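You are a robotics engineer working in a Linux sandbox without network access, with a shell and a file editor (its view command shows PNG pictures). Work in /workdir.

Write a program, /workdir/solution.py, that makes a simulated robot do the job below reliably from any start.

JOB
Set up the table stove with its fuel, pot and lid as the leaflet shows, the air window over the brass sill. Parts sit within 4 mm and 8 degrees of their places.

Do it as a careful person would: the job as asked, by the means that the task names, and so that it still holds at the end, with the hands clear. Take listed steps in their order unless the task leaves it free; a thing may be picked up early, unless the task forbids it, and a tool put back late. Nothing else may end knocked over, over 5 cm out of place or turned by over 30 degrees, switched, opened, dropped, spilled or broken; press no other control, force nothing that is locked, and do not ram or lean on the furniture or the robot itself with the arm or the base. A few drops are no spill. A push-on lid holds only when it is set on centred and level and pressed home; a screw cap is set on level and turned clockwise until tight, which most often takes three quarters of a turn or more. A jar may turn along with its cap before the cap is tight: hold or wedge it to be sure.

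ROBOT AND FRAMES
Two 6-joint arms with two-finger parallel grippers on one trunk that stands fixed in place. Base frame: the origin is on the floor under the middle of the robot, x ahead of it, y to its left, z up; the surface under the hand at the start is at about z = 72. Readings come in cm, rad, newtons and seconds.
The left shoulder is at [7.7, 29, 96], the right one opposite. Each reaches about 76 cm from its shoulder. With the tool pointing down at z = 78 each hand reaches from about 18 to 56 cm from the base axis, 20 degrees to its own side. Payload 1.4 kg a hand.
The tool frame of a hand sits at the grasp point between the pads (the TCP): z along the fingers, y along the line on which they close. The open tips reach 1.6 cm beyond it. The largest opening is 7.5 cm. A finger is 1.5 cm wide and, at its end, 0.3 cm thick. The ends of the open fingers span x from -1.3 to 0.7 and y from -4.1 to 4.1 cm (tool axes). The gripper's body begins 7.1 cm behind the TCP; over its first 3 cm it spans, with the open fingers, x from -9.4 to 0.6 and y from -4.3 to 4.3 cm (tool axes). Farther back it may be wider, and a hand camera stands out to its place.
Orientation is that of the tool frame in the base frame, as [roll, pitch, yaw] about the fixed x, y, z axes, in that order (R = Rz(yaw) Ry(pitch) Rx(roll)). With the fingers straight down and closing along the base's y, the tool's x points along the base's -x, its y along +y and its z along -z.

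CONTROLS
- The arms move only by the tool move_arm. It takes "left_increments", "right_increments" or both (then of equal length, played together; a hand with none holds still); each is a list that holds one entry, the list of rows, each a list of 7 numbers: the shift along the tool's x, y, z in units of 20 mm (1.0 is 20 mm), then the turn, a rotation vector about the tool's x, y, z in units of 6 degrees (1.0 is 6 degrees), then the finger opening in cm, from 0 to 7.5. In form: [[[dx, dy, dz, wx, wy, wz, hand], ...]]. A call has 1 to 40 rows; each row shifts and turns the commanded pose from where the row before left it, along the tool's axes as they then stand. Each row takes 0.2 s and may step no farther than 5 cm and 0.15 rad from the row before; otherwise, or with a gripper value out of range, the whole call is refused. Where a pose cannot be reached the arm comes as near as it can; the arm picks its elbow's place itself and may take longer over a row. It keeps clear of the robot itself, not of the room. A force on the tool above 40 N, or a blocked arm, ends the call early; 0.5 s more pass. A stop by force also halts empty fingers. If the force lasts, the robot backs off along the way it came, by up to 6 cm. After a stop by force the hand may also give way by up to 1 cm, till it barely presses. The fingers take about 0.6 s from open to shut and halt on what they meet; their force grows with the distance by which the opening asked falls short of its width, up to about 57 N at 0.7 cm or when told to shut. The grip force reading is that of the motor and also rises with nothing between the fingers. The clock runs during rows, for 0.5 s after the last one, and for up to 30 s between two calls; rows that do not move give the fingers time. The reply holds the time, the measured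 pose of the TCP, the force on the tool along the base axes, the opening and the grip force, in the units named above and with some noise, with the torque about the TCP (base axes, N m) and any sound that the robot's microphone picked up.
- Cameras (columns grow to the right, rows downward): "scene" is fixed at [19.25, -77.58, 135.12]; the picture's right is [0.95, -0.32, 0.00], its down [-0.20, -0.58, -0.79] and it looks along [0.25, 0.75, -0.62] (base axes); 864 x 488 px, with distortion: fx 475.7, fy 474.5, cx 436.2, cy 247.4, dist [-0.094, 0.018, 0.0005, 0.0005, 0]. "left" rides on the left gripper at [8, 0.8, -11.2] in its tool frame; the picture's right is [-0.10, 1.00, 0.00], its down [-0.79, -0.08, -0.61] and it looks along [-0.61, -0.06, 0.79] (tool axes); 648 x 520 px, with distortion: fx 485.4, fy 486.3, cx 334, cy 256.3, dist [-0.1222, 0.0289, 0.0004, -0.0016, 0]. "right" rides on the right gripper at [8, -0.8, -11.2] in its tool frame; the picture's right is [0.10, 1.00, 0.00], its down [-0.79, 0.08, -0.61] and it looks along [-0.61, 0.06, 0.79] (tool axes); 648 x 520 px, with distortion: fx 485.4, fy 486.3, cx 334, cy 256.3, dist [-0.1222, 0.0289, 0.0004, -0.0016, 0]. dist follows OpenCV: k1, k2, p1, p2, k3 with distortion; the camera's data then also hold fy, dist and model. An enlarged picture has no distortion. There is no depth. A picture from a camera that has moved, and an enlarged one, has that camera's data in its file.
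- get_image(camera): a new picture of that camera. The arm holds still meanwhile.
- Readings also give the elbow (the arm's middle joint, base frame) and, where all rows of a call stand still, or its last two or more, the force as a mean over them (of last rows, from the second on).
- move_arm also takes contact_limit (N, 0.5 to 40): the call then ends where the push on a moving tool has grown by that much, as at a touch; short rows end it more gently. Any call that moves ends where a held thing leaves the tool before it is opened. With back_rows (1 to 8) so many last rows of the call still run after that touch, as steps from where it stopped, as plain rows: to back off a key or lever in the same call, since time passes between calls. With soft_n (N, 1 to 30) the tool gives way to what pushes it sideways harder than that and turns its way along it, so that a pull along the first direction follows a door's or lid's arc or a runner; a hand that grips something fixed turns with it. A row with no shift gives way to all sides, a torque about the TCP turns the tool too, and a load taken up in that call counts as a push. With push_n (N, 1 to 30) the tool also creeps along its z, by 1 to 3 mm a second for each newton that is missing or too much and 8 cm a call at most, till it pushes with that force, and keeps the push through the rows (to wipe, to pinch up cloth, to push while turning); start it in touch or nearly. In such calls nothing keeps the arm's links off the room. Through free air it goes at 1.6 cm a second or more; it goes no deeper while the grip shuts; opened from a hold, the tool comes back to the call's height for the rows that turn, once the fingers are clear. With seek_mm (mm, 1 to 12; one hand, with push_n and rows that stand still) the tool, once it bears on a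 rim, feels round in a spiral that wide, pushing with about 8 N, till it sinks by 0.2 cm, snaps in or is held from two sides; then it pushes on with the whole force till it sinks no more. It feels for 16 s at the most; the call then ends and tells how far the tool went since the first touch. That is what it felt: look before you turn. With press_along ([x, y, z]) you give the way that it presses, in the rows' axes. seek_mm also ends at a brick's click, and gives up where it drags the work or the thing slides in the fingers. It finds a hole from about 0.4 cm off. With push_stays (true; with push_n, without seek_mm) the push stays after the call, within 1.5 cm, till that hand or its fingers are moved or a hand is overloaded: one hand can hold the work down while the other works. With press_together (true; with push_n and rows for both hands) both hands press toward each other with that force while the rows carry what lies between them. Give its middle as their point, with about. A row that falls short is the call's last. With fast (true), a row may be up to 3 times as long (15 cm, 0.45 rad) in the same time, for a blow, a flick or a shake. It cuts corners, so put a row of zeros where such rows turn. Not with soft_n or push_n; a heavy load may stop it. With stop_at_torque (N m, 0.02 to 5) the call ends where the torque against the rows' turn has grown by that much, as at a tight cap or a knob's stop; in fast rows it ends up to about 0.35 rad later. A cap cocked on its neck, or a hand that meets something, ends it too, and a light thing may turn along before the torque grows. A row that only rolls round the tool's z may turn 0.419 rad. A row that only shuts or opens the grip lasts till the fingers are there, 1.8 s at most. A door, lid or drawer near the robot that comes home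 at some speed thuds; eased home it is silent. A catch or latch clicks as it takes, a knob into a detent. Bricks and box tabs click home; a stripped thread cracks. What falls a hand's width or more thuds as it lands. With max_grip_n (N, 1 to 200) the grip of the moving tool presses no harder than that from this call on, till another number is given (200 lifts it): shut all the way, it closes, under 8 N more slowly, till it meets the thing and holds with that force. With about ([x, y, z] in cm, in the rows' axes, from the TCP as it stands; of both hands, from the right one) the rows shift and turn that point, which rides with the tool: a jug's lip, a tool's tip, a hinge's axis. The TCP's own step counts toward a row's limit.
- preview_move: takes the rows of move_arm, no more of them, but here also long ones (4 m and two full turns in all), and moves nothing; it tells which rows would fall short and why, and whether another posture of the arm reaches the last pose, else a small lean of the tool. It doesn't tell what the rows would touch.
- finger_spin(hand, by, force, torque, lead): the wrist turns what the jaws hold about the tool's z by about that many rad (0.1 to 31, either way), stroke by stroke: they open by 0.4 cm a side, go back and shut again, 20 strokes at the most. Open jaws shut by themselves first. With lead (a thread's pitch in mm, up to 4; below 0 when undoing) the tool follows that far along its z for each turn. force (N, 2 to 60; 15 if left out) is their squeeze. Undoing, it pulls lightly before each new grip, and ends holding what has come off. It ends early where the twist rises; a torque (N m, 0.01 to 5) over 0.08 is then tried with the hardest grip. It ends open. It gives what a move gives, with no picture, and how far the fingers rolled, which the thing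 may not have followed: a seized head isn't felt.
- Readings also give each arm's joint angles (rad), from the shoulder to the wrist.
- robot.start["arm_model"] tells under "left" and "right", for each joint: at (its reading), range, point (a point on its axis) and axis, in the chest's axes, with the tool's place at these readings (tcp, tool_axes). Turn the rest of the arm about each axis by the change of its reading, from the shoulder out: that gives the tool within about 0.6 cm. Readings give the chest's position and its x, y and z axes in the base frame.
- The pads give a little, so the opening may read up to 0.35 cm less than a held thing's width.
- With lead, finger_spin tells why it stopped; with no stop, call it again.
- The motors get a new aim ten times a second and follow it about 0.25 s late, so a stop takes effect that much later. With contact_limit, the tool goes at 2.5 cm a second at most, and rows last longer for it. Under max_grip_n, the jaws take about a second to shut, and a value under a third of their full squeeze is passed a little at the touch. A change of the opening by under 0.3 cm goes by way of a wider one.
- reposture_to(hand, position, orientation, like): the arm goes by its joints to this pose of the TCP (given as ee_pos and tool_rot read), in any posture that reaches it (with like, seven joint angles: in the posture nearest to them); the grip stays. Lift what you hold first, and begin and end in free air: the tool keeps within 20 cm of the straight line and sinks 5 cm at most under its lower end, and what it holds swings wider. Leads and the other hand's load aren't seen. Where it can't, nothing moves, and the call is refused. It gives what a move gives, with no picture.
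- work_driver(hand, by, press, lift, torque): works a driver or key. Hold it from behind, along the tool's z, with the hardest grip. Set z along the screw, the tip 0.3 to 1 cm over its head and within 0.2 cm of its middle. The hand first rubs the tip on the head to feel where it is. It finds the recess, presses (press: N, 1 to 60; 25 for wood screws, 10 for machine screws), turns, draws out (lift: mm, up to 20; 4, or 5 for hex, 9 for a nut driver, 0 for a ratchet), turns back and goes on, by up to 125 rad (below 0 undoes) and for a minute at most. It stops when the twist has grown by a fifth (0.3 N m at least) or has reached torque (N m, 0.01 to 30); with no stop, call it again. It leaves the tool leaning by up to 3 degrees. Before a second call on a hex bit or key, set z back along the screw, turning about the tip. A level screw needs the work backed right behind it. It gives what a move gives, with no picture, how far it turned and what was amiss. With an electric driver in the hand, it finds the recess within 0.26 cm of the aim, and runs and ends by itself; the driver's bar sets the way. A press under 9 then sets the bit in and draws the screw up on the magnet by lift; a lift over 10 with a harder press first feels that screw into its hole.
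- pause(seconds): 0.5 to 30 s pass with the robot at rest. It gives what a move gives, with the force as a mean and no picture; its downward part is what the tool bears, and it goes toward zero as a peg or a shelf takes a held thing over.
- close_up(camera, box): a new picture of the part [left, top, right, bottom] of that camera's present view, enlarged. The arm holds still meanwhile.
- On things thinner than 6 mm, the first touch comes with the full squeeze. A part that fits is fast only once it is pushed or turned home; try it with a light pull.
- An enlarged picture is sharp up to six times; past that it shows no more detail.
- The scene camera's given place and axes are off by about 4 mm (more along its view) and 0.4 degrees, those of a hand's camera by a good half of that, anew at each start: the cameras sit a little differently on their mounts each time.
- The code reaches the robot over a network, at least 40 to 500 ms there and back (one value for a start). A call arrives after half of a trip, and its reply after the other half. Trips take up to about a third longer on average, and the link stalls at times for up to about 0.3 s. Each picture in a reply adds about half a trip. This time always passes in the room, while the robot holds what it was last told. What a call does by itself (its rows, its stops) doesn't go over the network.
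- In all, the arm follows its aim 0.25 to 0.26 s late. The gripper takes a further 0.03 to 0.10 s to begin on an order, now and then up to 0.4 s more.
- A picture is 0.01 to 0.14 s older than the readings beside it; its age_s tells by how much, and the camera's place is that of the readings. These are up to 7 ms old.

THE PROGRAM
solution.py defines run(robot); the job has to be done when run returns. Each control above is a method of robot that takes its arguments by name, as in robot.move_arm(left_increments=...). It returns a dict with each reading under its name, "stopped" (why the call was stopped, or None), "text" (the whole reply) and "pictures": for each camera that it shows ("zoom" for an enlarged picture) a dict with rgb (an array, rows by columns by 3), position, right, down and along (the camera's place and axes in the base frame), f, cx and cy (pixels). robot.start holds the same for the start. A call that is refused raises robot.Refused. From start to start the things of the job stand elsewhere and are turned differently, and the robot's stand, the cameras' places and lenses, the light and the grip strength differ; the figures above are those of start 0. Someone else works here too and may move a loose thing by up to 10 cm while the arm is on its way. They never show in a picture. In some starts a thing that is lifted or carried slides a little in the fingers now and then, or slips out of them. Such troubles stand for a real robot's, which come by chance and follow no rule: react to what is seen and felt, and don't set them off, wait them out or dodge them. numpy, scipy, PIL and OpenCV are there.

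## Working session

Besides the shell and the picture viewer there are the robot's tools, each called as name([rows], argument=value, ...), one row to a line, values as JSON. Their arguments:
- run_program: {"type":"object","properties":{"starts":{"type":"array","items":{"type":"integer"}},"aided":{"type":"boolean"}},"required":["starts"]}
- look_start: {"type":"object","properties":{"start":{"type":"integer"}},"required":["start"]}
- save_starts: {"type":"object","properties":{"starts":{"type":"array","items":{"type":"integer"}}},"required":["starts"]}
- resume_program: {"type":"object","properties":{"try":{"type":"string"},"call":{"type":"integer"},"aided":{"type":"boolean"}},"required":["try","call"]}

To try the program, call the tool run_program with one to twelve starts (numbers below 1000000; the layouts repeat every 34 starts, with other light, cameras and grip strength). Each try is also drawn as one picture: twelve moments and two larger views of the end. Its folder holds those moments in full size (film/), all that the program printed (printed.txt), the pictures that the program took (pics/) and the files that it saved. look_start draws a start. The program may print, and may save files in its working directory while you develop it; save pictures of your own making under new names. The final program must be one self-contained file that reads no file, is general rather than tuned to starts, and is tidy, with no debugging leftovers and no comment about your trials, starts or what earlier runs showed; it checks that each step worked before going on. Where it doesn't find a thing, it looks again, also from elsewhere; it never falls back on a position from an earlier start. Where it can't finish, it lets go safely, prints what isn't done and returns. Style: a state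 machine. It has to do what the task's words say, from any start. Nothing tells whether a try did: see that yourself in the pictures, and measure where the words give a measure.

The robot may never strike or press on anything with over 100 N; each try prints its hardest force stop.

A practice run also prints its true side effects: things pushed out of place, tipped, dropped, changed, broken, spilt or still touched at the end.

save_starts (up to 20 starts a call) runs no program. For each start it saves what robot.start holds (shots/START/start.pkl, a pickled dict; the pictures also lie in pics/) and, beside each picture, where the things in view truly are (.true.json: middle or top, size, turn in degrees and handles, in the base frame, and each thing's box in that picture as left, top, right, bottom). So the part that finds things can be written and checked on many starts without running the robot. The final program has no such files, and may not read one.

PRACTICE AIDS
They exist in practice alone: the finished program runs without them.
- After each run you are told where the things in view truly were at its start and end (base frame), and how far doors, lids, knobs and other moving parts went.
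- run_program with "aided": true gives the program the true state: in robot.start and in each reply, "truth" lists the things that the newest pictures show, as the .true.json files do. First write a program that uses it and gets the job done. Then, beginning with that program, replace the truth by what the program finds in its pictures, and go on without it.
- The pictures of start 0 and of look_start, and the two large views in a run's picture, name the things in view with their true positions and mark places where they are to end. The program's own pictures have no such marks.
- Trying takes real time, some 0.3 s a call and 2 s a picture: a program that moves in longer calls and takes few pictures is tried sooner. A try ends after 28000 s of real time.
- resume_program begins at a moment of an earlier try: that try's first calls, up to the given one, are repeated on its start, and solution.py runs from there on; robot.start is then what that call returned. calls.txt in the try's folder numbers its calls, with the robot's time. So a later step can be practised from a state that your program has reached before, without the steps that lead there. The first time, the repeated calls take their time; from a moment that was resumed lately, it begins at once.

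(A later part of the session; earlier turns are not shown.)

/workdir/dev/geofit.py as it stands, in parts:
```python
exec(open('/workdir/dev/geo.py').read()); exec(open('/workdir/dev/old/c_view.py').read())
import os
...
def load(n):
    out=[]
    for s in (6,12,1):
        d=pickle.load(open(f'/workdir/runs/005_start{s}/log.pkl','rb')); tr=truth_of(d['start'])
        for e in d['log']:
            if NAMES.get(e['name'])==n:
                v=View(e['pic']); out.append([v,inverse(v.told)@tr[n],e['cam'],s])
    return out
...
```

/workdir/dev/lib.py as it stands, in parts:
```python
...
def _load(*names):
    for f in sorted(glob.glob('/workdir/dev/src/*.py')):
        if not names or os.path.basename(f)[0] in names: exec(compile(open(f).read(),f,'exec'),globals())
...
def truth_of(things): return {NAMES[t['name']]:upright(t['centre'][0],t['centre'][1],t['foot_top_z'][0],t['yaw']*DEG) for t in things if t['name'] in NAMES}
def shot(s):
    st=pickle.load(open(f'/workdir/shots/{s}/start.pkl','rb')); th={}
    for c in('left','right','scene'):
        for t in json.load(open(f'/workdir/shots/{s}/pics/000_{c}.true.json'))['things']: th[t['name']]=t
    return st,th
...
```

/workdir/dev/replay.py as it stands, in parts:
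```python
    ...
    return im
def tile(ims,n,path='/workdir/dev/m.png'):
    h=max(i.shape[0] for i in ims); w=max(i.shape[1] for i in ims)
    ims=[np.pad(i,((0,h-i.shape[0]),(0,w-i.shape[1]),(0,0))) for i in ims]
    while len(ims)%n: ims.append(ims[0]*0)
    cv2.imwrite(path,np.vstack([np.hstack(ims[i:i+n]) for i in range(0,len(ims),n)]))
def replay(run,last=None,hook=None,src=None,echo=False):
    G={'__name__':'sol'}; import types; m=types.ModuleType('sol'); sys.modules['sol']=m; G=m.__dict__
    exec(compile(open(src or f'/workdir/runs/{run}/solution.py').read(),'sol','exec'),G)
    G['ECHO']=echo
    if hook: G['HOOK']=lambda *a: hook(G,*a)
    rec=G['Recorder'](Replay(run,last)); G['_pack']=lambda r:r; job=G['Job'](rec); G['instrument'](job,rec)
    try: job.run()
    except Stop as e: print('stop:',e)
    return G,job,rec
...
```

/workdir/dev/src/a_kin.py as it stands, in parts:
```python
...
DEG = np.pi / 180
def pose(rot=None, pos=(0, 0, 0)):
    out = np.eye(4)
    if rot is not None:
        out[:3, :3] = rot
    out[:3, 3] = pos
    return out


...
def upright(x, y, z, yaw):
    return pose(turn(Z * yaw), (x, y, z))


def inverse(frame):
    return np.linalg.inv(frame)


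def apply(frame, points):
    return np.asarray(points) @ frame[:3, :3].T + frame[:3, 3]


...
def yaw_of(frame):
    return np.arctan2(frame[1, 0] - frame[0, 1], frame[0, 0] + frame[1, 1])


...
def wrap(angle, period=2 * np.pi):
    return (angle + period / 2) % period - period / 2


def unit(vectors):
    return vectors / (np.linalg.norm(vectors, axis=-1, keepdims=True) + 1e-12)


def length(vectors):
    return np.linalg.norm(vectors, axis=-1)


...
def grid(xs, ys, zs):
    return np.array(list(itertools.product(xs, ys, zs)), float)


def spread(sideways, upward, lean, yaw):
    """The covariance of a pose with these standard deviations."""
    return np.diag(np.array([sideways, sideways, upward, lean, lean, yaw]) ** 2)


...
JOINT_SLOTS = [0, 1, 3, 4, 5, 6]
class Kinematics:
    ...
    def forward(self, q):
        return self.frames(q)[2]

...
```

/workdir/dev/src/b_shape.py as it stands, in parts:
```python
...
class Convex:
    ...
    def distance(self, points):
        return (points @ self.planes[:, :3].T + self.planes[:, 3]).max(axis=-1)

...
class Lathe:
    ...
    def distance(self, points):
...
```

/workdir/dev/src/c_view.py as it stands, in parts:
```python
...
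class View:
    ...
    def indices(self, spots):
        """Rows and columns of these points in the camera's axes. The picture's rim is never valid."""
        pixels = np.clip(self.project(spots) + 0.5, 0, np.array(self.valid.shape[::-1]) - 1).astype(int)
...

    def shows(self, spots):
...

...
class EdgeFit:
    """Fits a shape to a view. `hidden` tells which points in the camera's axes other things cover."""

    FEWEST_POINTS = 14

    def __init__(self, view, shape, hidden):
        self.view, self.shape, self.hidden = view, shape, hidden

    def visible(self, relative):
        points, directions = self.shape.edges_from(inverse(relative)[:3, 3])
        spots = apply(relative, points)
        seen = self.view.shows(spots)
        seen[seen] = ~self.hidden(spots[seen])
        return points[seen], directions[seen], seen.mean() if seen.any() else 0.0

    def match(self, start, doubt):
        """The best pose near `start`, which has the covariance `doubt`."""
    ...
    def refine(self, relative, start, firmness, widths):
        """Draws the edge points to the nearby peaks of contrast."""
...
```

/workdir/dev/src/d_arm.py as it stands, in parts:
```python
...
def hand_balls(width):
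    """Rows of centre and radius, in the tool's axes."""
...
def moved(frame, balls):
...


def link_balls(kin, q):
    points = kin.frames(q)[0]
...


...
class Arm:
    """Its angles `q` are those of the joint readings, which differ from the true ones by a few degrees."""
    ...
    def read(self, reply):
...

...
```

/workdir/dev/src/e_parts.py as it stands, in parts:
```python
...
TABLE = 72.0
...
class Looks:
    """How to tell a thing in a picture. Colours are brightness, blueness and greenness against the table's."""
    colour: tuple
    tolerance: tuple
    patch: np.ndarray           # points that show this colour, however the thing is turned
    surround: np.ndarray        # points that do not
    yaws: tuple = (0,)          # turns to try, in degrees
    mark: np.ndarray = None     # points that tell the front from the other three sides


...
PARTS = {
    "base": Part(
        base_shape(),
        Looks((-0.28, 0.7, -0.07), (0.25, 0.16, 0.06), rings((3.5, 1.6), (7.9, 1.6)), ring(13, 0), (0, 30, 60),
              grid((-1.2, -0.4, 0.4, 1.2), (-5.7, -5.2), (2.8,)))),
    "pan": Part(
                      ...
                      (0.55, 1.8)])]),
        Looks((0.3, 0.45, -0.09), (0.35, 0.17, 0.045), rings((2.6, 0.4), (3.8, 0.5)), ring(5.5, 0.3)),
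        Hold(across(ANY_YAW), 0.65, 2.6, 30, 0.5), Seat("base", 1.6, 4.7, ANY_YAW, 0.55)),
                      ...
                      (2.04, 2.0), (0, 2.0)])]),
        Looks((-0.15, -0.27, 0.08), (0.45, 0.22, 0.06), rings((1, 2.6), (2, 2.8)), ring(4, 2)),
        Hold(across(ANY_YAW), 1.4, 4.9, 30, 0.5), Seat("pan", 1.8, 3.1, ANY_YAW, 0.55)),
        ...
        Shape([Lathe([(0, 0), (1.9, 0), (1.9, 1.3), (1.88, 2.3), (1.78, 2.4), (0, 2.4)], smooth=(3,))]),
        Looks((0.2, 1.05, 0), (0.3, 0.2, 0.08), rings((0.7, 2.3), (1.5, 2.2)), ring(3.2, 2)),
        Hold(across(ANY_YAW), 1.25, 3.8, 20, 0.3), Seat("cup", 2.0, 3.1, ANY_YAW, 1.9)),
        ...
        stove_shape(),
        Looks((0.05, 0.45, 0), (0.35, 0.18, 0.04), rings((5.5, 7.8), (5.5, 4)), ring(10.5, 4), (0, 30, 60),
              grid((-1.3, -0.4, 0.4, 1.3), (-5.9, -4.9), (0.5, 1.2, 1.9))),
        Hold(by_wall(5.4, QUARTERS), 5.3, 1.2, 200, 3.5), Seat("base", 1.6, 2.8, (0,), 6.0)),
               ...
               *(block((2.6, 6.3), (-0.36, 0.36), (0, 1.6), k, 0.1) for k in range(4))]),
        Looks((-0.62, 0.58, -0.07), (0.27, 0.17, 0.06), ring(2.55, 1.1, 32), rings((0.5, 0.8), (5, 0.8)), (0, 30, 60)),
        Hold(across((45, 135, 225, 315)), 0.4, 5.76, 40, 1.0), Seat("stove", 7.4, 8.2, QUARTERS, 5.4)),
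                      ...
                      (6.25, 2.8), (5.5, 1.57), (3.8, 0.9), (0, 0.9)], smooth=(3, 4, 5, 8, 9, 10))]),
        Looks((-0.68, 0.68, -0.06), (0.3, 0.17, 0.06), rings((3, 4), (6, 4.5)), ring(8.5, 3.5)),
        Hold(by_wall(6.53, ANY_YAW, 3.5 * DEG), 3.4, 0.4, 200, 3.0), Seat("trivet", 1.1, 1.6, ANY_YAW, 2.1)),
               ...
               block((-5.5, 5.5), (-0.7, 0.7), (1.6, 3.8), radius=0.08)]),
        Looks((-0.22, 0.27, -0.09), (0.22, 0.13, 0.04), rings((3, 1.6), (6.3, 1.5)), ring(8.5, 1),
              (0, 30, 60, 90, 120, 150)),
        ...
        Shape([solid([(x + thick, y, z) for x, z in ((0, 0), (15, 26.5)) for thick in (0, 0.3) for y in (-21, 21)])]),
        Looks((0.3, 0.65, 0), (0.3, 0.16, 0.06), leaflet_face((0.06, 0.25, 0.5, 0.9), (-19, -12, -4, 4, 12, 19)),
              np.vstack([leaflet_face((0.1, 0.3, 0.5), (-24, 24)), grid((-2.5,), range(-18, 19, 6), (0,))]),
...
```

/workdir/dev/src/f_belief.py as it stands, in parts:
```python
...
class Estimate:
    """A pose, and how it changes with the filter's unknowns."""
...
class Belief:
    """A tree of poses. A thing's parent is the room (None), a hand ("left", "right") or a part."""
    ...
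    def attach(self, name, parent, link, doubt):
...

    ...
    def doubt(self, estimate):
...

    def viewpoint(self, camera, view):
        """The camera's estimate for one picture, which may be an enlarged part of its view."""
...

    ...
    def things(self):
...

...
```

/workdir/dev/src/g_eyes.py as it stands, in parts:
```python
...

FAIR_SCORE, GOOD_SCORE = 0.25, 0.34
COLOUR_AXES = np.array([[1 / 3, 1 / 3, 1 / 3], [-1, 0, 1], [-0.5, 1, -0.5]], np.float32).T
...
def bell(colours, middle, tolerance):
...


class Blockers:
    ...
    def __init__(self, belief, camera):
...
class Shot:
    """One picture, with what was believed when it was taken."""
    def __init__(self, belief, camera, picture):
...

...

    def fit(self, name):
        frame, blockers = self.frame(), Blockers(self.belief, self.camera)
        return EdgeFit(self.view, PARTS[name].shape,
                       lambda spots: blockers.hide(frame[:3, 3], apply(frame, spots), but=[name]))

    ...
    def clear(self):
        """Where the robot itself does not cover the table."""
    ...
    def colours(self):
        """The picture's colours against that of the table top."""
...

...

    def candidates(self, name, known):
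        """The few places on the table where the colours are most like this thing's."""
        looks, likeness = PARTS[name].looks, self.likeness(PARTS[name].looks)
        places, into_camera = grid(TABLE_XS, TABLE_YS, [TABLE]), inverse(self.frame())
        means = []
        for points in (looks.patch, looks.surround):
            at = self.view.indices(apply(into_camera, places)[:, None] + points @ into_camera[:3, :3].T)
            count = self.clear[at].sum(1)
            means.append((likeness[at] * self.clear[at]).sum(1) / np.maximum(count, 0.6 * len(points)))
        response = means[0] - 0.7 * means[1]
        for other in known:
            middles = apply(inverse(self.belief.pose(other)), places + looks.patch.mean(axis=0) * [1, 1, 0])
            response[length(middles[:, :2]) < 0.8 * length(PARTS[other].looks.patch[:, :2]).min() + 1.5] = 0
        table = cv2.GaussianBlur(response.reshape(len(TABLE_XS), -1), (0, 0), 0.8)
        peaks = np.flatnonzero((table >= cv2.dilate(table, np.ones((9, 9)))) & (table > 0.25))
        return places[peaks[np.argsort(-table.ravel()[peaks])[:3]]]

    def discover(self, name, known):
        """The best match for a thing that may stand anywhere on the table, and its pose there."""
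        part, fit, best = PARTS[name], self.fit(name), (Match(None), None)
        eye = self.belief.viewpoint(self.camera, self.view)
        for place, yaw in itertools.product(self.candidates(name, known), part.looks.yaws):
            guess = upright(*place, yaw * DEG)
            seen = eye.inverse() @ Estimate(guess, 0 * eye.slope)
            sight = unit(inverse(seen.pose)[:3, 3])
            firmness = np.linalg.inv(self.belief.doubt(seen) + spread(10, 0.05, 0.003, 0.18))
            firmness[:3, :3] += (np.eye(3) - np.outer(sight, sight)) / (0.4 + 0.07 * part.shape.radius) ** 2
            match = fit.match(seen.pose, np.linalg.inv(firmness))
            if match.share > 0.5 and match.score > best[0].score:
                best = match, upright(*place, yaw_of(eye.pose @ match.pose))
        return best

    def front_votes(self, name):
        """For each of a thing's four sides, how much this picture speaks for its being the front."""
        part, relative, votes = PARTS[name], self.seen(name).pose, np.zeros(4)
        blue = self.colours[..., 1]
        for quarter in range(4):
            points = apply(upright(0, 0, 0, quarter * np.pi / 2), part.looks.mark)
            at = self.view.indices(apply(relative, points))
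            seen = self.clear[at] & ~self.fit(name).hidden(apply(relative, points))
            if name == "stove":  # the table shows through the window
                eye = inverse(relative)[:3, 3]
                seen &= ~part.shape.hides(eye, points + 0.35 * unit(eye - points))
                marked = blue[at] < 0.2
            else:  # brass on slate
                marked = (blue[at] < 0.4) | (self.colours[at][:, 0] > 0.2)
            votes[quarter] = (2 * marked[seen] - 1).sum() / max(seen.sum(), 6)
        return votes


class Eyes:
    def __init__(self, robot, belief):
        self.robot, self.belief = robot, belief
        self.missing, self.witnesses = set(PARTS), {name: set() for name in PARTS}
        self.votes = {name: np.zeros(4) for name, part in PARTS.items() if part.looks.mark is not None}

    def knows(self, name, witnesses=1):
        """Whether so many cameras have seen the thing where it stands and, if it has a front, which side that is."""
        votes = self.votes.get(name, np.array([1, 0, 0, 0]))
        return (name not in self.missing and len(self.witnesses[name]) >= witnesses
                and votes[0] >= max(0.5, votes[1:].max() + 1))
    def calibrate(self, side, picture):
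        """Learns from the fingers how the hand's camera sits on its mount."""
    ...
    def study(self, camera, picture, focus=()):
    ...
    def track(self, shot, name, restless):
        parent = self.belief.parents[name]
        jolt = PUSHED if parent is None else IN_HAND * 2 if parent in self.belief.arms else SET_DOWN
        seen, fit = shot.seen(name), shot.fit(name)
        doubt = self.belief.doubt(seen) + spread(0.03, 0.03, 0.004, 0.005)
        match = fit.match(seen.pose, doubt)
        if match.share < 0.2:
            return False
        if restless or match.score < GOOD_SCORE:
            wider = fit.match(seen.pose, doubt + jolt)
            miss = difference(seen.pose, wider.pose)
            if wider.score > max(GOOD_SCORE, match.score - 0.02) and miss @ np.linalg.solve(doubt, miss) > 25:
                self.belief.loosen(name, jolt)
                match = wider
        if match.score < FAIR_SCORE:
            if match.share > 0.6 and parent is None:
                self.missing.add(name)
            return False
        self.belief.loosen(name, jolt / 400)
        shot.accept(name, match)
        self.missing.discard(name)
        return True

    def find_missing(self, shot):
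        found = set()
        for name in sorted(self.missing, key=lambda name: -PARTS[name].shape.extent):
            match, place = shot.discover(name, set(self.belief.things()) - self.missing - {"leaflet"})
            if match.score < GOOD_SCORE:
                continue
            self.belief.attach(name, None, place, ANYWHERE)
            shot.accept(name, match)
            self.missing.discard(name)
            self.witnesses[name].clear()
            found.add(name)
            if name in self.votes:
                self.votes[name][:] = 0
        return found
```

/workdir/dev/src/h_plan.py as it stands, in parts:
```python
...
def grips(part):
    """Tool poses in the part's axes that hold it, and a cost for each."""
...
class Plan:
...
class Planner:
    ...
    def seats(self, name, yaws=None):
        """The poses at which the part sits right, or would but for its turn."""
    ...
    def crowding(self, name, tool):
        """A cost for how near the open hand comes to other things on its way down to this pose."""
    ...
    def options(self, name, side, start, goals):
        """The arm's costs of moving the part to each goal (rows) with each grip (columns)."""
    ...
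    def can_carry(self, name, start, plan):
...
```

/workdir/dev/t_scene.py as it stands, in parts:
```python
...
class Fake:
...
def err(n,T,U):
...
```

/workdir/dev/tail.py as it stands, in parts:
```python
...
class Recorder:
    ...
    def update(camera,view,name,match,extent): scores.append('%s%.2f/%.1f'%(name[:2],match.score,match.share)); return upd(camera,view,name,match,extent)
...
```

```bash
cd /workdir; export OMP_NUM_THREADS=1 OPENBLAS_NUM_THREADS=1
cat > /tmp/t.py <<'EOF'
exec(open('/workdir/dev/lib.py').read())
for run in ('010_start1','011_start1','011_start4'):
    log=pickle.load(open(f'/workdir/runs/{run}/record.pkl','rb')); st=log[0][2]
    K={s:Kinematics(st['arm_model'][s],st['chest position']) for s in('left','right')}; out=[]
    for i,(n,k,r) in enumerate(log):
        if n!='move_arm': continue
        b={}
        for s in K:
            q=np.array(r[s+'_joint angles'])[JOINT_SLOTS]; b[s]=np.vstack([link_balls(K[s],q),moved(K[s].forward(q),hand_balls(r[s+'_width']))])
        d=length(b['left'][:,None,:3]-b['right'][:,:3])-b['left'][:,3:]-b['right'][:,3]; j=np.unravel_index(d.argmin(),d.shape)
        if d.min()<6: out.append('%d:%.1f(%d,%d)%s'%(i,d.min(),*j,'!' if any('out of reach' in a for a in r) else ''))
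    print(run,len(b['left']),' '.join(out))
EOF
python /tmp/t.py
cat > /tmp/t2.py <<'EOF'
import sys; sys.path.insert(0,'/workdir/dev')
from replay import *
G,job,rec=replay('011_start4',89); globals().update({k:v for k,v in G.items() if k!='__name__'})
P=job.planner; B=job.belief; print({k:(v/DEG).round(1) for k,v in B.errors.items()}); print({n:T[:3,3].round(1) for n,T in B.things().items()})
start=B.pose('tablet'); goals=P.seats('tablet'); poses=P.grips['tablet'][0]
for side in B.arms:
    c=P.options('tablet',side,start,goals); print(side,np.isfinite(c).sum(),c.min())
    idx=np.argsort(c,axis=None)[:1500:150]
    for i in idx:
        g,k=np.unravel_index(i,c.shape); pl=Plan(side,poses[k],goals[g],0)
        if np.isfinite(c[g,k]): print('  %.2f'%c[g,k],P.crowding('tablet',start@poses[k]),P.crowding('tablet',goals[g]@poses[k]),P.can_carry('tablet',start,pl))
EOF
timeout 300 python /tmp/t2.py; grep -v "look" runs/011_start4/log.txt | cut -c1-150 | head -62
```

```text
010_start1 91 
011_start1 91 104:4.1(9,76)! 107:4.1(9,76)! 110:3.6(9,76)! 113:3.5(9,76) 114:5.6(5,16) 123:5.4(9,76) 126:4.6(9,76) 129:4.3(9,76) 132:4.1(9,76) 135:4.0(9,76) 138:4.0(9,76) 139:4.0(9,76) 140:5.9(5,16)
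011_start4 91 
stop: end
{('left', 'fixed'): array([ 0.6,  0.1, -0.1,  1.7,  0.9, -3.4]), ('left', 'drift'): array([-0.1,  0.1,  0.1, -0. ,  0.3, -0.3]), ('right', 'fixed'): array([ 0.4,  0.5, -0.6,  2.3,  2.3, -0. ]), ('right', 'drift'): array([-0.1, -0. , -0.1,  0.1,  0.1, -0. ])}
{'base': array([51.6, -6.2, 72. ]), 'pan': array([51.6, -6.2, 73.6]), 'cup': array([51.7, -6.1, 75.4]), 'tablet': array([58.1,  1.6, 72. ]), 'stove': array([49.2, 14.5, 72. ]), 'trivet': array([ 34.3, -11.4,  72. ]), 'pot': array([ 58.2, -31.5,  72. ]), 'lid': array([ 39.9, -33.3,  72. ]), 'leaflet': array([71.4, -2.1, 72. ])}
left 199 0.7460948582135493
  0.75 inf 0.001374195876605506 True
  2.17 inf 5.747793923983564e-05 True
right 242 0.7293214768293125
  0.73 inf 0.0013853034898035088 True
  1.69 inf 0.0020342199628683704 True
SURVEY ['pan'] call 0 t=0 real=0
  base [ 51.6  -6.2 -90. ] pan [31.8 12.4 -0. ] cup [32.4 23.6  0. ] tablet [58.2  1.6  0. ] stove [ 49.2  14.5 -19.5] trivet [ 34.4 -11.4  45.3] pot 
FIND ['pan'] call 11 t=30 real=43
PLAN ['pan'] call 11 t=30 real=43
  plan right cost 0.26 final True tilt 25 goal [51.55 -6.15 73.61]
REACH ['pan'] call 11 t=30 real=43
GRASP ['pan'] call 14 t=41 real=56
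   down miss [0.51 0.28 0.65]
   down miss [0.08 0.07 0.21]
  width 2.52
LIFT ['pan'] call 21 t=58 real=76
  WEIGH pan right sag mrad [3.0, -1.2, 0.8, -7.2, 2.2, 5.5] torque/N [0.0, -0.477, -0.294, -0.07, 0.0, 0.002] band [ 7. 34. 16. 24. 19. 16.] F [ 0.15 
  grip err [-0.19  0.04 -0.14 -0.   -0.01  0.  ]
CARRY ['pan'] call 27 t=70 real=95
ALIGN ['pan'] call 31 t=82 real=116
   down miss [0.24 0.23 0.74]
   down miss [0.06 0.17 0.3 ]
   offs mean [0.06 0.17 0.3 ] max xy 0.18 z 0.30..0.30 trim [ -3.97   9.41  15.63 -12.88  -3.27  -7.64] F [0.4, 1.0, 0.3]
   down miss [-0.12 -0.19 -0.36]
   offs mean [-0.13 -0.19 -0.36] max xy 0.23 z -0.36..-0.35 trim [-0.98  8.54  5.3  -3.89 -0.02 -7.85] F [0.7, 0.1, 1.6]
   down miss [0.01 0.11 0.2 ]
   offs mean [0.02 0.11 0.2 ] max xy 0.11 z 0.20..0.20 trim [-3.16 11.02  7.09 -6.33 -1.12 -2.8 ] F [0.6, 1.1, 1.7]
LOWER ['pan'] call 37 t=100 real=144
   offs mean [ 0.06 -0.02  2.63] max xy 0.07 z 2.63..2.63 trim [-3.16 11.02  7.09 -6.33 -1.12 -2.8 ] F [0.4, 0.6, 3.4]
   offs mean [ 0.03  0.   -0.  ] max xy 0.03 z -0.01..-0.00 trim [-3.16 11.02  7.09 -6.33 -1.12 -2.8 ] F [-3.5, -1.9, -1.8]
RELEASE ['pan'] call 42 t=108 real=162
CHECK ['pan'] call 45 t=115 real=169
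   offs mean [ 0.05 -0.   -0.03] max xy 0.05 z -0.03..-0.02 trim [-3.16 11.02  7.09 -6.33 -1.12 -2.8 ] F [-0.3, -0.5, -0.3]
  WEIGH none right sag mrad [-3.3, -0.0, 7.0, -1.0, -0.6, -3.7] torque/N [0.0, -0.499, -0.314, -0.073, -0.02, 0.002] band [ 5. 33. 14. 25. 20. 15.] F 
FIND ['cup'] call 51 t=126 real=183
PLAN ['cup'] call 51 t=126 real=183
  plan right cost 0.70 final True tilt 35 goal [51.64 -6.18 75.38]
REACH ['cup'] call 51 t=126 real=183
GRASP ['cup'] call 55 t=138 real=196
   down miss [0.41 0.44 1.05]
   down miss [-0.1  -0.28 -0.13]
  width 4.8
LIFT ['cup'] call 62 t=155 real=217
  WEIGH cup right sag mrad [0.3, -10.6, 10.0, -15.7, -4.9, -1.6] torque/N [0.0, -0.578, -0.349, -0.109, -0.002, 0.002] band [ 6. 35. 21. 22. 21. 16.] 
  grip err [ 0.31  0.06 -0.05  0.01  0.   -0.  ]
CARRY ['cup'] call 68 t=168 real=234
ALIGN ['cup'] call 72 t=180 real=252
   down miss [0.03 0.38 0.54]
   down miss [0.06 0.15 0.18]
   offs mean [0.08 0.14 0.18] max xy 0.16 z 0.17..0.18 trim [ -8.22   6.55  12.16 -11.72  -5.91  -8.34] F [-0.3, 0.8, 2.0]
   down miss [-0.    0.03  0.  ]
   offs mean [0.01 0.04 0.01] max xy 0.04 z 0.01..0.01 trim [-7.6   8.96  5.38 -2.36 -2.35 -6.51] F [0.2, 0.8, 1.4]
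LOWER ['cup'] call 77 t=195 real=274
   offs mean [0.01 0.04 1.86] max xy 0.04 z 1.86..1.86 trim [-7.6   8.96  5.38 -2.36 -2.35 -6.51] F [0.2, 0.8, 1.4]
   offs mean [ 0.04 -0.04  0.01] max xy 0.06 z 0.01..0.02 trim [-7.6   8.96  5.38 -2.36 -2.35 -6.51] F [-2.0, -0.8, 0.6]
RELEASE ['cup'] call 81 t=200 real=291
CHECK ['cup'] call 84 t=208 real=301
   offs mean [0.02 0.01 0.03] max xy 0.03 z 0.03..0.03 trim [-7.6   8.96  5.38 -2.36 -2.35 -6.51] F [-0.4, -0.4, -1.0]
  WEIGH none right sag mrad [-3.1, -2.5, 6.2, -3.4, -0.5, -1.0] torque/N [0.0, -0.499, -0.345, -0.109, -0.025, 0.001] band [ 6. 25. 20. 20. 18. 17.] F
FIND ['tablet'] call 90 t=219 real=316
PLAN ['tablet'] call 90 t=219 real=316
  !! Setback no grip takes the tablet to its place
RECOVER ['tablet'] call 90 t=219 real=324
FIND ['tablet'] call 90 t=219 real=324
PLAN ['tablet'] call 90 t=219 real=324
  !! Setback no grip takes the tablet to its place
RECOVER ['tablet'] call 90 t=219 real=332
```

save_starts(starts=[34,35,36,37,38,39,40,41,42,43,44,45,46,47,48,49,50,51,52,53])

```text
shots/34: start.pkl, pics/000_scene.true.json, pics/000_right.true.json, pics/000_left.true.json
shots/35: start.pkl, pics/000_scene.true.json, pics/000_right.true.json, pics/000_left.true.json
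shots/36: start.pkl, pics/000_scene.true.json, pics/000_right.true.json, pics/000_left.true.json
shots/37: start.pkl, pics/000_scene.true.json, pics/000_right.true.json, pics/000_left.true.json
shots/38: start.pkl, pics/000_scene.true.json, pics/000_right.true.json, pics/000_left.true.json
shots/39: start.pkl, pics/000_scene.true.json, pics/000_right.true.json, pics/000_left.true.json
shots/40: start.pkl, pics/000_scene.true.json, pics/000_right.true.json, pics/000_left.true.json
shots/41: start.pkl, pics/000_scene.true.json, pics/000_right.true.json, pics/000_left.true.json
shots/42: start.pkl, pics/000_scene.true.json, pics/000_right.true.json, pics/000_left.true.json
shots/43: start.pkl, pics/000_scene.true.json, pics/000_right.true.json, pics/000_left.true.json
shots/44: start.pkl, pics/000_scene.true.json, pics/000_right.true.json, pics/000_left.true.json
shots/45: start.pkl, pics/000_scene.true.json, pics/000_right.true.json, pics/000_left.true.json
shots/46: start.pkl, pics/000_scene.true.json, pics/000_right.true.json, pics/000_left.true.json
shots/47: start.pkl, pics/000_scene.true.json, pics/000_right.true.json, pics/000_left.true.json
shots/48: start.pkl, pics/000_scene.true.json, pics/000_right.true.json, pics/000_left.true.json
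shots/49: start.pkl, pics/000_scene.true.json, pics/000_right.true.json, pics/000_left.true.json
shots/50: start.pkl, pics/000_scene.true.json, pics/000_right.true.json, pics/000_left.true.json
shots/51: start.pkl, pics/000_scene.true.json, pics/000_right.true.json, pics/000_left.true.json
shots/52: start.pkl, pics/000_scene.true.json, pics/000_right.true.json, pics/000_left.true.json
shots/53: start.pkl, pics/000_scene.true.json, pics/000_right.true.json, pics/000_left.true.json
```

save_starts(starts=[68,69,70,71,72,73,74,75,76,77,78,79,80,81,82,83,84,85,86,87])

```text
shots/68: start.pkl, pics/000_scene.true.json, pics/000_right.true.json, pics/000_left.true.json
shots/69: start.pkl, pics/000_scene.true.json, pics/000_right.true.json, pics/000_left.true.json
shots/70: start.pkl, pics/000_scene.true.json, pics/000_right.true.json, pics/000_left.true.json
shots/71: start.pkl, pics/000_scene.true.json, pics/000_right.true.json, pics/000_left.true.json
shots/72: start.pkl, pics/000_scene.true.json, pics/000_right.true.json, pics/000_left.true.json
shots/73: start.pkl, pics/000_scene.true.json, pics/000_right.true.json, pics/000_left.true.json
shots/74: start.pkl, pics/000_scene.true.json, pics/000_right.true.json, pics/000_left.true.json
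shots/75: start.pkl, pics/000_scene.true.json, pics/000_right.true.json, pics/000_left.true.json
shots/76: start.pkl, pics/000_scene.true.json, pics/000_right.true.json, pics/000_left.true.json
shots/77: start.pkl, pics/000_scene.true.json, pics/000_right.true.json, pics/000_left.true.json
shots/78: start.pkl, pics/000_scene.true.json, pics/000_right.true.json, pics/000_left.true.json
shots/79: start.pkl, pics/000_scene.true.json, pics/000_right.true.json, pics/000_left.true.json
shots/80: start.pkl, pics/000_scene.true.json, pics/000_right.true.json, pics/000_left.true.json
shots/81: start.pkl, pics/000_scene.true.json, pics/000_right.true.json, pics/000_left.true.json
shots/82: start.pkl, pics/000_scene.true.json, pics/000_right.true.json, pics/000_left.true.json
shots/83: start.pkl, pics/000_scene.true.json, pics/000_right.true.json, pics/000_left.true.json
shots/84: start.pkl, pics/000_scene.true.json, pics/000_right.true.json, pics/000_left.true.json
shots/85: start.pkl, pics/000_scene.true.json, pics/000_right.true.json, pics/000_left.true.json
shots/86: start.pkl, pics/000_scene.true.json, pics/000_right.true.json, pics/000_left.true.json
shots/87: start.pkl, pics/000_scene.true.json, pics/000_right.true.json, pics/000_left.true.json
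```

```bash
cd /workdir; export OMP_NUM_THREADS=1 OPENBLAS_NUM_THREADS=1
cat > dev/t_cand.py <<'EOF'
exec(open('/workdir/dev/t_scene.py').read().split("for s in map")[0])
rows=[]
for s in map(int,sys.argv[2:]):
    st,th=shot(s); tr=truth_of(th.values()); R=Fake(st); arms={k:Arm(R,k) for k in('left','right')}
    B=Belief(arms,st['pictures']); E=Eyes(R,B)
    for k in arms: E.calibrate(k,st['pictures'][k])
    for c in ('scene','left','right'):
        S=Shot(B,c,st['pictures'][c]); eye=B.viewpoint(c,S.view)
        for name,part in PARTS.items():
            if name not in tr: continue
            fit=S.fit(name)
            for place in S.candidates(name,[]):
                best=None
                for yaw in part.looks.yaws:
                    seen=eye.inverse()@Estimate(upright(*place,yaw*DEG),0*eye.slope); sight=unit(inverse(seen.pose)[:3,3])
                    f=np.linalg.inv(B.doubt(seen)+spread(10,.05,.003,.18)); f[:3,:3]+=(np.eye(3)-np.outer(sight,sight))/(0.4+0.07*part.shape.radius)**2
                    m=fit.match(seen.pose,np.linalg.inv(f))
                    if best is None or m.score>best.score: best=m
                U=tr[name]@(upright(0,-9.65,0,np.pi/2) if name=='leaflet' else np.eye(4))
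                cols=[]
                for pts in(part.looks.patch,part.looks.surround):
                    at=S.view.indices(apply(best.pose,pts)); ok=S.clear[at]; cols.append(S.colours[at][ok])
                rows.append(dict(s=s,c=c,name=name,err=length(place[:2]-U[:2,3]),score=best.score,share=best.share,px=part.shape.radius*S.view.f/length(best.pose[:3,3]),place=place,patch=cols[0],sur=cols[1]))
pickle.dump(rows,open(sys.argv[1],'wb'))
EOF
(timeout 560 python dev/t_cand.py /tmp/c1.pkl $(seq 0 19) $(seq 34 43) &  timeout 560 python dev/t_cand.py /tmp/c2.pkl $(seq 44 53) $(seq 68 87); wait)
cat > /tmp/t.py <<'EOF'
exec(open('/workdir/dev/lib.py').read())
rows=sum([pickle.load(open(f'/tmp/c{i}.pkl','rb')) for i in(1,2)],[])
for name,part in PARTS.items():
    R=[r for r in rows if r['name']==name and r['share']>.5]
    T=[r for r in R if r['err']<3.5]; F=[r for r in R if r['err']>=6]
    if not T: continue
    print(name,len(T),len(F),'true score pct',np.percentile([r['score'] for r in T],[2,10,25,50]),'false',np.percentile([r['score'] for r in F] or [0],[50,90,97,100]))
    good=[r for r in T if r['score']>.4 and len(r['patch'])]; M=np.array([np.median(r['patch'],0) for r in good]); print('   col',M.mean(0),M.std(0),'model',part.looks.colour,part.looks.tolerance)
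    for r in sorted(F,key=lambda r:-r['score'])[:6]:
        if r['score']>.3: print('      F',r['s'],r['c'],'%.2f share %.1f px %.0f'%(r['score'],r['share'],r['px']),r['place'][:2],np.median(r['patch'],0))
EOF
python /tmp/t.py
```

```text
base 134 267 true score pct [0.46 0.48 0.52 0.55] false [0.19 0.28 0.32 0.65]
   col [-0.23  0.74 -0.08] [0.09 0.04 0.01] model (-0.28, 0.7, -0.07) (0.25, 0.16, 0.06)
      F 1 left 0.65 share 0.6 px 119 [48.4 -5.9] [-0.35  0.83 -0.08]
      F 84 left 0.62 share 0.6 px 129 [47.7 -6.6] [-0.21  0.84 -0.07]
      F 35 left 0.58 share 0.6 px 117 [48.4 -6.6] [-0.3   0.81 -0.07]
      F 34 right 0.56 share 1.0 px 114 [63.8 -2.4] [-0.21  0.75 -0.09]
      F 50 left 0.45 share 0.6 px 119 [47.  -5.2] [-0.25  0.8  -0.07]
      F 74 right 0.38 share 0.5 px 121 [ 64.5 -15.7] [-0.35  0.64 -0.06]
pan 98 395 true score pct [0.46 0.49 0.51 0.53] false [0.17 0.27 0.3  0.59]
   col [ 0.35  0.46 -0.08] [0.1  0.12 0.02] model (0.3, 0.45, -0.09) (0.35, 0.17, 0.045)
      F 86 scene 0.59 share 1.0 px 32 [28.1 26.3] [ 0.92  0.71 -0.03]
      F 53 right 0.33 share 0.6 px 33 [ 68.7 -17.1] [ 0.39  0.68 -0.07]
      F 84 scene 0.32 share 1.0 px 16 [75. -8.] [ 0.46  0.67 -0.04]
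      F 14 scene 0.31 share 1.0 px 17 [66.6  1.8] [ 0.44  0.66 -0.04]
      F 83 scene 0.31 share 0.7 px 17 [ 71.5 -57. ] [-0.07  0.62 -0.07]
      F 75 scene 0.31 share 0.8 px 16 [67.3 41.7] [-0.28  0.64 -0.06]
cup 84 319 true score pct [0.38 0.44 0.47 0.52] false [0.15 0.23 0.27 0.33]
   col [-0.08 -0.25  0.09] [0.16 0.16 0.02] model (-0.15, -0.27, 0.08) (0.45, 0.22, 0.06)
      F 48 scene 0.33 share 0.7 px 15 [29.5 38.2] [-0.26 -0.36 -0.  ]
      F 37 scene 0.31 share 1.0 px 12 [ 42.8 -17.1] [-0.81 -0.02  0.02]
tablet 77 449 true score pct [0.47 0.55 0.58 0.63] false [0.26 0.37 0.4  0.49]
   col [0.28 1.1  0.01] [0.1  0.1  0.03] model (0.2, 1.05, 0) (0.3, 0.2, 0.08)
      F 47 scene 0.49 share 1.0 px 7 [32.3 24.2] [ 0.18  0.74 -0.03]
      F 34 scene 0.47 share 1.0 px 7 [ 64.5 -64. ] [ 0.28  0.3  -0.05]
      F 7 scene 0.45 share 1.0 px 7 [58.9  8.8] [0.25 0.64 0.01]
      F 8 scene 0.44 share 1.0 px 9 [51.2 20.7] [ 0.26  0.64 -0.01]
      F 39 scene 0.44 share 1.0 px 8 [ 44.9 -36.7] [ 0.93  0.68 -0.02]
      F 38 scene 0.43 share 1.0 px 9 [52.6  9.5] [ 0.2   0.61 -0.01]
stove 89 311 true score pct [0.51 0.54 0.57 0.6 ] false [0.19 0.29 0.37 0.57]
   col [ 0.08  0.4  -0.01] [0.1  0.05 0.01] model (0.05, 0.45, 0) (0.35, 0.18, 0.04)
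      F 6 scene 0.57 share 1.0 px 47 [41.4 13.7] [ 0.16  0.46 -0.02]
      F 34 left 0.55 share 1.0 px 78 [64.5 15.8] [ 0.08  0.4  -0.01]
      F 45 scene 0.45 share 1.0 px 42 [42.8 10.9] [0.13 0.47 0.01]
      F 44 left 0.43 share 0.6 px 71 [66.6  7.4] [-0.07  0.37 -0.01]
      F 70 scene 0.42 share 0.6 px 31 [37.2 36.8] [ 0.13  0.36 -0.05]
      F 74 left 0.40 share 0.6 px 70 [60.3  8.8] [ 0.49  0.65 -0.02]
trivet 100 365 true score pct [0.49 0.52 0.55 0.62] false [0.21 0.28 0.31 0.37]
   col [-0.62  0.63 -0.08] [0.13 0.06 0.01] model (-0.62, 0.58, -0.07) (0.27, 0.17, 0.06)
      F 51 scene 0.37 share 0.5 px 37 [16.2  1.1] [-0.76  0.49 -0.11]
      F 42 scene 0.36 share 1.0 px 19 [ 75.  -13.6] [-0.33  0.43 -0.05]
      F 50 scene 0.34 share 0.6 px 24 [51.9  3.2] [-0.29  0.63 -0.06]
      F 86 scene 0.34 share 1.0 px 32 [ 45.6 -16.4] [-0.25  0.35 -0.07]
      F 49 scene 0.34 share 0.9 px 24 [68. -8.] [ 0.11  0.68 -0.05]
      F 85 scene 0.33 share 0.5 px 30 [16.2  7.4] [-0.56  0.53 -0.06]
pot 68 358 true score pct [0.47 0.5  0.53 0.58] false [0.23 0.32 0.37 0.65]
   col [-0.75  0.7  -0.07] [0.06 0.05 0.01] model (-0.68, 0.68, -0.06) (0.3, 0.17, 0.06)
      F 71 scene 0.65 share 0.8 px 37 [ 51.9 -31.1] [-0.72  0.52 -0.04]
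      F 39 scene 0.62 share 0.6 px 29 [ 47.7 -15. ] [-0.48  0.6  -0.06]
      F 83 scene 0.51 share 0.6 px 33 [ 44.2 -12.2] [-0.64  0.55 -0.06]
      F 42 scene 0.44 share 0.9 px 22 [ 36.5 -25.5] [-0.11  0.38 -0.09]
      F 34 right 0.42 share 0.6 px 70 [ 35.8 -31.1] [-0.1   0.52 -0.11]
      F 84 right 0.41 share 0.7 px 67 [ 37.9 -31.1] [-0.09  0.46 -0.1 ]
lid 57 306 true score pct [0.39 0.48 0.5  0.54] false [0.23 0.31 0.37 0.53]
   col [-0.14  0.35 -0.1 ] [0.09 0.1  0.01] model (-0.22, 0.27, -0.09) (0.22, 0.13, 0.04)
      F 68 scene 0.53 share 0.5 px 31 [ 19.7 -33.9] [-0.2   0.14 -0.09]
      F 74 right 0.49 share 0.6 px 71 [ 60.3 -18.5] [-0.35  0.25 -0.08]
      F 80 left 0.48 share 0.6 px 104 [38.6 17.9] [-0.33  0.19 -0.04]
      F 71 right 0.46 share 0.8 px 61 [ 63.1 -22. ] [-0.43  0.28 -0.09]
      F 8 scene 0.45 share 0.7 px 36 [ 21.1 -19.2] [-0.27  0.11 -0.08]
      F 86 scene 0.44 share 1.0 px 31 [ 50.5 -23.4] [-0.39  0.59 -0.07]
leaflet 13 48 true score pct [0.59 0.59 0.62 0.64] false [0.39 0.61 0.66 0.67]
   col [ 0.4   0.66 -0.04] [0.07 0.04 0.01] model (0.3, 0.65, 0) (0.3, 0.16, 0.06)
      F 71 scene 0.67 share 1.0 px 155 [63.1  1.8] [ 0.52  0.59 -0.02]
      F 3 scene 0.66 share 0.6 px 140 [62.4  1.1] [ 0.43  0.69 -0.04]
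      F 37 scene 0.66 share 1.0 px 135 [62.4  3.2] [ 0.42  0.64 -0.03]
      F 37 scene 0.66 share 1.0 px 134 [ 61.  -12.2] [ 0.44  0.64 -0.03]
      F 40 scene 0.65 share 1.0 px 122 [ 58.2 -18.5] [ 0.48  0.64 -0.01]
      F 11 scene 0.60 share 0.8 px 137 [58.2 -7.3] [ 0.4   0.62 -0.01]
```

```bash
cd /workdir; export OMP_NUM_THREADS=1 OPENBLAS_NUM_THREADS=1
python - <<'EOF'
def sub(f,*pairs):
    p='/workdir/dev/src/'+f; s=open(p).read()
    for a,b in zip(pairs[::2],pairs[1::2]):
        assert s.count(a)==1,(f,a,s.count(a)); s=s.replace(a,b)
    open(p,'w').write(s)
open('/workdir/dev/ed.py','w').write('''def sub(f,*pairs):
    p='/workdir/dev/'+f if f.startswith('tail') else '/workdir/dev/src/'+f; s=open(p).read()
    for a,b in zip(pairs[::2],pairs[1::2]):
        assert s.count(a)==1,(f,a,s.count(a)); s=s.replace(a,b)
    open(p,'w').write(s)
def between(f,a,b,new):
    p='/workdir/dev/src/'+f; s=open(p).read(); assert s.count(a)==1,(a,s.count(a)); i=s.index(a); j=s.index(b,i+len(a)) if b else len(s)
    open(p,'w').write(s[:i]+new+s[j:])
''')
exec(open('/workdir/dev/ed.py').read())
sub('e_parts.py',
"    mark: np.ndarray = None     # points that tell the front from the other three sides","    mark: tuple = None          # corners of a box round the edges that only its front has",
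"Looks((-0.28, 0.7, -0.07), (0.25, 0.16, 0.06)","Looks((-0.24, 0.73, -0.08), (0.25, 0.16, 0.06)",
"grid((-1.2, -0.4, 0.4, 1.2), (-5.7, -5.2), (2.8,))","((-1.9, -6.2, 2.3), (1.9, -4.7, 2.9))",
"Looks((0.3, 0.45, -0.09), (0.35, 0.17, 0.045)","Looks((0.38, 0.47, -0.08), (0.4, 0.22, 0.05)",
"Looks((-0.15, -0.27, 0.08), (0.45, 0.22, 0.06)","Looks((-0.1, -0.25, 0.09), (0.45, 0.27, 0.06)",
"Looks((0.2, 1.05, 0), (0.3, 0.2, 0.08)","Looks((0.26, 1.1, 0.01), (0.3, 0.17, 0.08)",
"Looks((0.05, 0.45, 0), (0.35, 0.18, 0.04)","Looks((0.07, 0.42, -0.01), (0.35, 0.18, 0.04)",
"grid((-1.3, -0.4, 0.4, 1.3), (-5.9, -4.9), (0.5, 1.2, 1.9))","((-2.2, -6.1, -0.1), (2.2, -4.7, 3.2))",
"Looks((-0.62, 0.58, -0.07), (0.27","Looks((-0.62, 0.62, -0.08), (0.27",
"Looks((-0.68, 0.68, -0.06), (0.3","Looks((-0.73, 0.69, -0.07), (0.3",
"Looks((-0.22, 0.27, -0.09), (0.22, 0.13, 0.04)","Looks((-0.17, 0.32, -0.1), (0.22, 0.16, 0.04)",
"Looks((0.3, 0.65, 0), (0.3, 0.16, 0.06)","Looks((0.38, 0.65, -0.03), (0.3, 0.16, 0.06)")
sub('c_view.py',
'''    def __init__(self, view, shape, hidden):
        self.view, self.shape, self.hidden = view, shape, hidden
''','''    def __init__(self, view, shape, hidden, box=None):
        self.view, self.shape, self.hidden, self.box = view, shape, hidden, box
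''',
'''        seen = self.view.shows(spots)
''','''        seen = self.view.shows(spots)
        if self.box:
            seen &= np.all((points > self.box[0]) & (points < self.box[1]), axis=1)
''',
'''hidden` tells which points in the camera's axes other things cover."""''','''hidden` tells which points in the camera's axes other things cover.

    With a `box`, only the edges inside it count.
    """''')
sub('g_eyes.py','''    def fit(self, name):''','''    def fit(self, name, box=None):''',
'''apply(frame, spots), but=[name]))''','''apply(frame, spots), but=[name]), box)''',
"FAIR_SCORE, GOOD_SCORE = 0.25, 0.34","FAIR_SCORE, GOOD_SCORE = 0.3, 0.43")
between('g_eyes.py','''        for other in known:
            middles''','''        table = cv2''','''        response[~self.vacant(name, places, known)] = 0
''')
sub('g_eyes.py','''    def candidates(self, name, known):''','''    def vacant(self, name, places, known):
        """Whether the middle of the thing could be at these places, for all that stands around."""
        looks, free = PARTS[name].looks, np.ones(len(places), bool)
        middles, radius = places + looks.patch.mean(axis=0) * [1, 1, 0], length(looks.patch[:, :2]).min()
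        for other in known:
            spots = apply(inverse(self.belief.pose(other)), middles + Z)
            free &= PARTS[other].shape.distance(spots) > min(radius, 3.0)
        return free

    def has_colour(self, name, relative):
        looks = PARTS[name].looks
        at = self.view.indices(apply(relative, looks.patch))
        colours = self.colours[at][self.clear[at]]
        return len(colours) > 5 and bell(np.median(colours, axis=0), looks.colour, looks.tolerance) > 0.15

    def candidates(self, name, known):''',
'''            if match.share > 0.5 and match.score > best[0].score:
                best = match, upright(*place, yaw_of(eye.pose @ match.pose))''',
'''            if match.share > 0.5 and match.score > best[0].score and self.has_colour(name, match.pose):
                found = eye.pose @ match.pose
                best = match, upright(*found[:2, 3], TABLE, yaw_of(found))''')
between('g_eyes.py','''        part, relative, votes = PARTS[name], self.seen(name).pose, np.zeros(4)''','''

class Eyes''','''        fit, relative, votes = self.fit(name, PARTS[name].looks.mark), self.seen(name).pose, np.zeros(4)
        for quarter in range(4):
            turned = relative @ upright(0, 0, 0, quarter * np.pi / 2)
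            match = fit.refine(turned, turned, np.eye(6) * 1e6, (1.0,))
            votes[quarter] = match.score if match.weight is not None else np.nan
        return votes
''')
between('g_eyes.py','''        for name in sorted(self.missing, key''','''            self.belief.attach(name, None, place''','''        known = set(self.belief.things()) - self.missing
        finds = {name: shot.discover(name, known) for name in self.missing}
        for name in sorted(finds, key=lambda name: -finds[name][0].score):
            match, place = finds[name]
            if match.score < GOOD_SCORE or not shot.vacant(name, place[None, :3, 3], known | found)[0]:
                continue
''')
sub('g_eyes.py','''        if match.score < FAIR_SCORE:
''','''        if match.score < (FAIR_SCORE if len(self.witnesses[name]) > 1 else GOOD_SCORE):
''','''wider.score > max(GOOD_SCORE, match.score - 0.02)''','''wider.score > max(GOOD_SCORE - 0.05, match.score - 0.02)''')
EOF
cat > dev/t_front.py <<'EOF'
exec(open('/workdir/dev/t_scene.py').read().split("for s in map")[0])
rows=[]; fv=Shot.front_votes
for s in map(int,sys.argv[2:]):
    st,th=shot(s); tr=truth_of(th.values()); R=Fake(st); arms={k:Arm(R,k) for k in('left','right')}
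    B=Belief(arms,st['pictures']); E=Eyes(R,B)
    def spy(S,name):
        v=fv(S,name); k0=int(round(wrap(yaw_of(tr[name])-yaw_of(B.pose(name)))/(np.pi/2)))%4; rel=S.seen(name).pose
        for k in range(4):
            T=rel@upright(0,0,0,k*np.pi/2); n=len(S.fit(name,PARTS[name].looks.mark).visible(T)[0])
            if np.isfinite(v[k]): rows.append((s,S.camera,name,k==k0,v[k],n,S.view.f/length(rel[:3,3]),inverse(T)[1,3]<-6))
        return np.zeros(4)
    Shot.front_votes=spy
    for k in arms: E.calibrate(k,st['pictures'][k])
    for c in ('left','right','scene','left','right'): E.study(c,st['pictures'][c])
    bad=['%s %.1f/%.0f w%d'%(n,*err(n,T,tr[n]),len(E.witnesses[n])) for n,T in B.things().items() if n in tr and n not in E.missing and err(n,T,tr[n])[0]>1.6]
    print(s,'missing',sorted(E.missing),'BAD' if bad else '',bad,'single',[n for n in PARTS if len(E.witnesses[n])==1 and n!='leaflet'],flush=True)
pickle.dump(rows,open(sys.argv[1],'wb'))
EOF
(timeout 560 python dev/t_front.py /tmp/f1.pkl $(seq 0 19) $(seq 34 43) >/tmp/a.txt 2>&1 &  timeout 560 python dev/t_front.py /tmp/f2.pkl $(seq 44 53) $(seq 68 87) > /tmp/b.txt 2>&1; wait); cat /tmp/a.txt /tmp/b.txt | grep -v "missing \[\]  \[\]" | cut -c1-130
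cat > /tmp/t.py <<'EOF'
import pickle,numpy as np
np.set_printoptions(precision=2,suppress=True)
rows=sum([pickle.load(open(f'/tmp/f{i}.pkl','rb')) for i in(1,2)],[])
for name in('base','stove'):
  for outside in (1,0):
    for lo,hi in((0,7),(7,99)):
        for t in(1,0):
            v=[r[4] for r in rows if r[2]==name and r[3]==t and lo<=r[6]<hi and r[7]==outside]
            if v: print(name,'outside' if outside else 'inside',lo,'true' if t else 'false',len(v),np.percentile(v,[0,5,25,50,75,95,100]))
EOF
python /tmp/t.py
```

```text
2 missing ['cup', 'tablet', 'trivet']  [] single ['lid']
3 missing ['lid']  [] single ['pan', 'tablet', 'trivet']
5 missing ['tablet']  [] single ['lid']
6 missing ['pan']  [] single ['cup', 'tablet']
11 missing ['tablet']  [] single ['stove', 'pot', 'lid']
13 missing ['stove']  [] single ['cup', 'tablet']
15 missing ['cup', 'lid'] BAD ['leaflet 11.4/-0 w1'] single ['pan', 'trivet', 'pot']
17 missing ['pot']  [] single ['tablet', 'lid']
18 missing ['tablet']  [] single ['cup']
37 missing ['cup', 'lid']  [] single ['tablet']
39 missing ['leaflet', 'pan']  [] single ['tablet', 'pot']
42 missing ['pot']  [] single []
45 missing ['tablet']  [] single ['cup', 'lid']
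46 missing ['lid']  [] single ['pan', 'cup', 'tablet', 'trivet']
49 missing ['cup', 'lid', 'pan']  [] single []
51 missing ['cup']  [] single ['cup', 'tablet', 'lid']
52 missing ['lid']  [] single ['cup', 'trivet']
69 missing ['leaflet']  [] single []
74 missing ['leaflet', 'lid']  [] single ['pan', 'cup']
76 missing ['tablet']  [] single []
77 missing ['cup']  [] single ['pan']
79 missing [] BAD ['leaflet 1.7/1 w1'] single ['stove', 'trivet', 'lid']
81 missing ['stove']  [] single ['lid']
83 missing ['leaflet']  [] single ['cup', 'trivet', 'lid']
85 missing ['pot']  [] single ['cup']
86 missing ['leaflet', 'pan', 'trivet']  [] single ['cup', 'tablet']
87 missing ['lid']  [] single ['pan', 'cup', 'trivet']
base outside 0 true 41 [0.21 0.53 0.6  0.64 0.7  0.73 0.77]
base outside 0 false 46 [-0.05 -0.02 -0.    0.02  0.08  0.19  0.25]
base outside 7 true 170 [0.34 0.55 0.64 0.66 0.71 0.73 0.78]
base outside 7 false 166 [-0.05 -0.03  0.01  0.05  0.07  0.11  0.13]
base inside 0 true 5 [0.48 0.5  0.59 0.66 0.7  0.72 0.73]
base inside 0 false 101 [0.04 0.16 0.24 0.28 0.32 0.4  0.49]
base inside 7 true 18 [0.54 0.55 0.59 0.65 0.68 0.72 0.76]
base inside 7 false 292 [-0.09 -0.03  0.06  0.15  0.21  0.26  0.32]
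stove outside 0 true 22 [0.25 0.27 0.41 0.56 0.63 0.67 0.69]
stove outside 0 false 66 [-0.01  0.13  0.22  0.27  0.34  0.57  0.74]
stove outside 7 true 73 [0.31 0.43 0.56 0.61 0.65 0.7  0.77]
stove outside 7 false 178 [0.06 0.11 0.16 0.21 0.27 0.34 0.65]
stove inside 0 true 17 [0.33 0.35 0.47 0.56 0.6  0.65 0.73]
stove inside 0 false 62 [-0.03  0.06  0.17  0.28  0.37  0.53  0.78]
stove inside 7 true 42 [0.26 0.41 0.52 0.62 0.69 0.73 0.75]
stove inside 7 false 204 [0.02 0.06 0.11 0.16 0.21 0.39 0.81]
```

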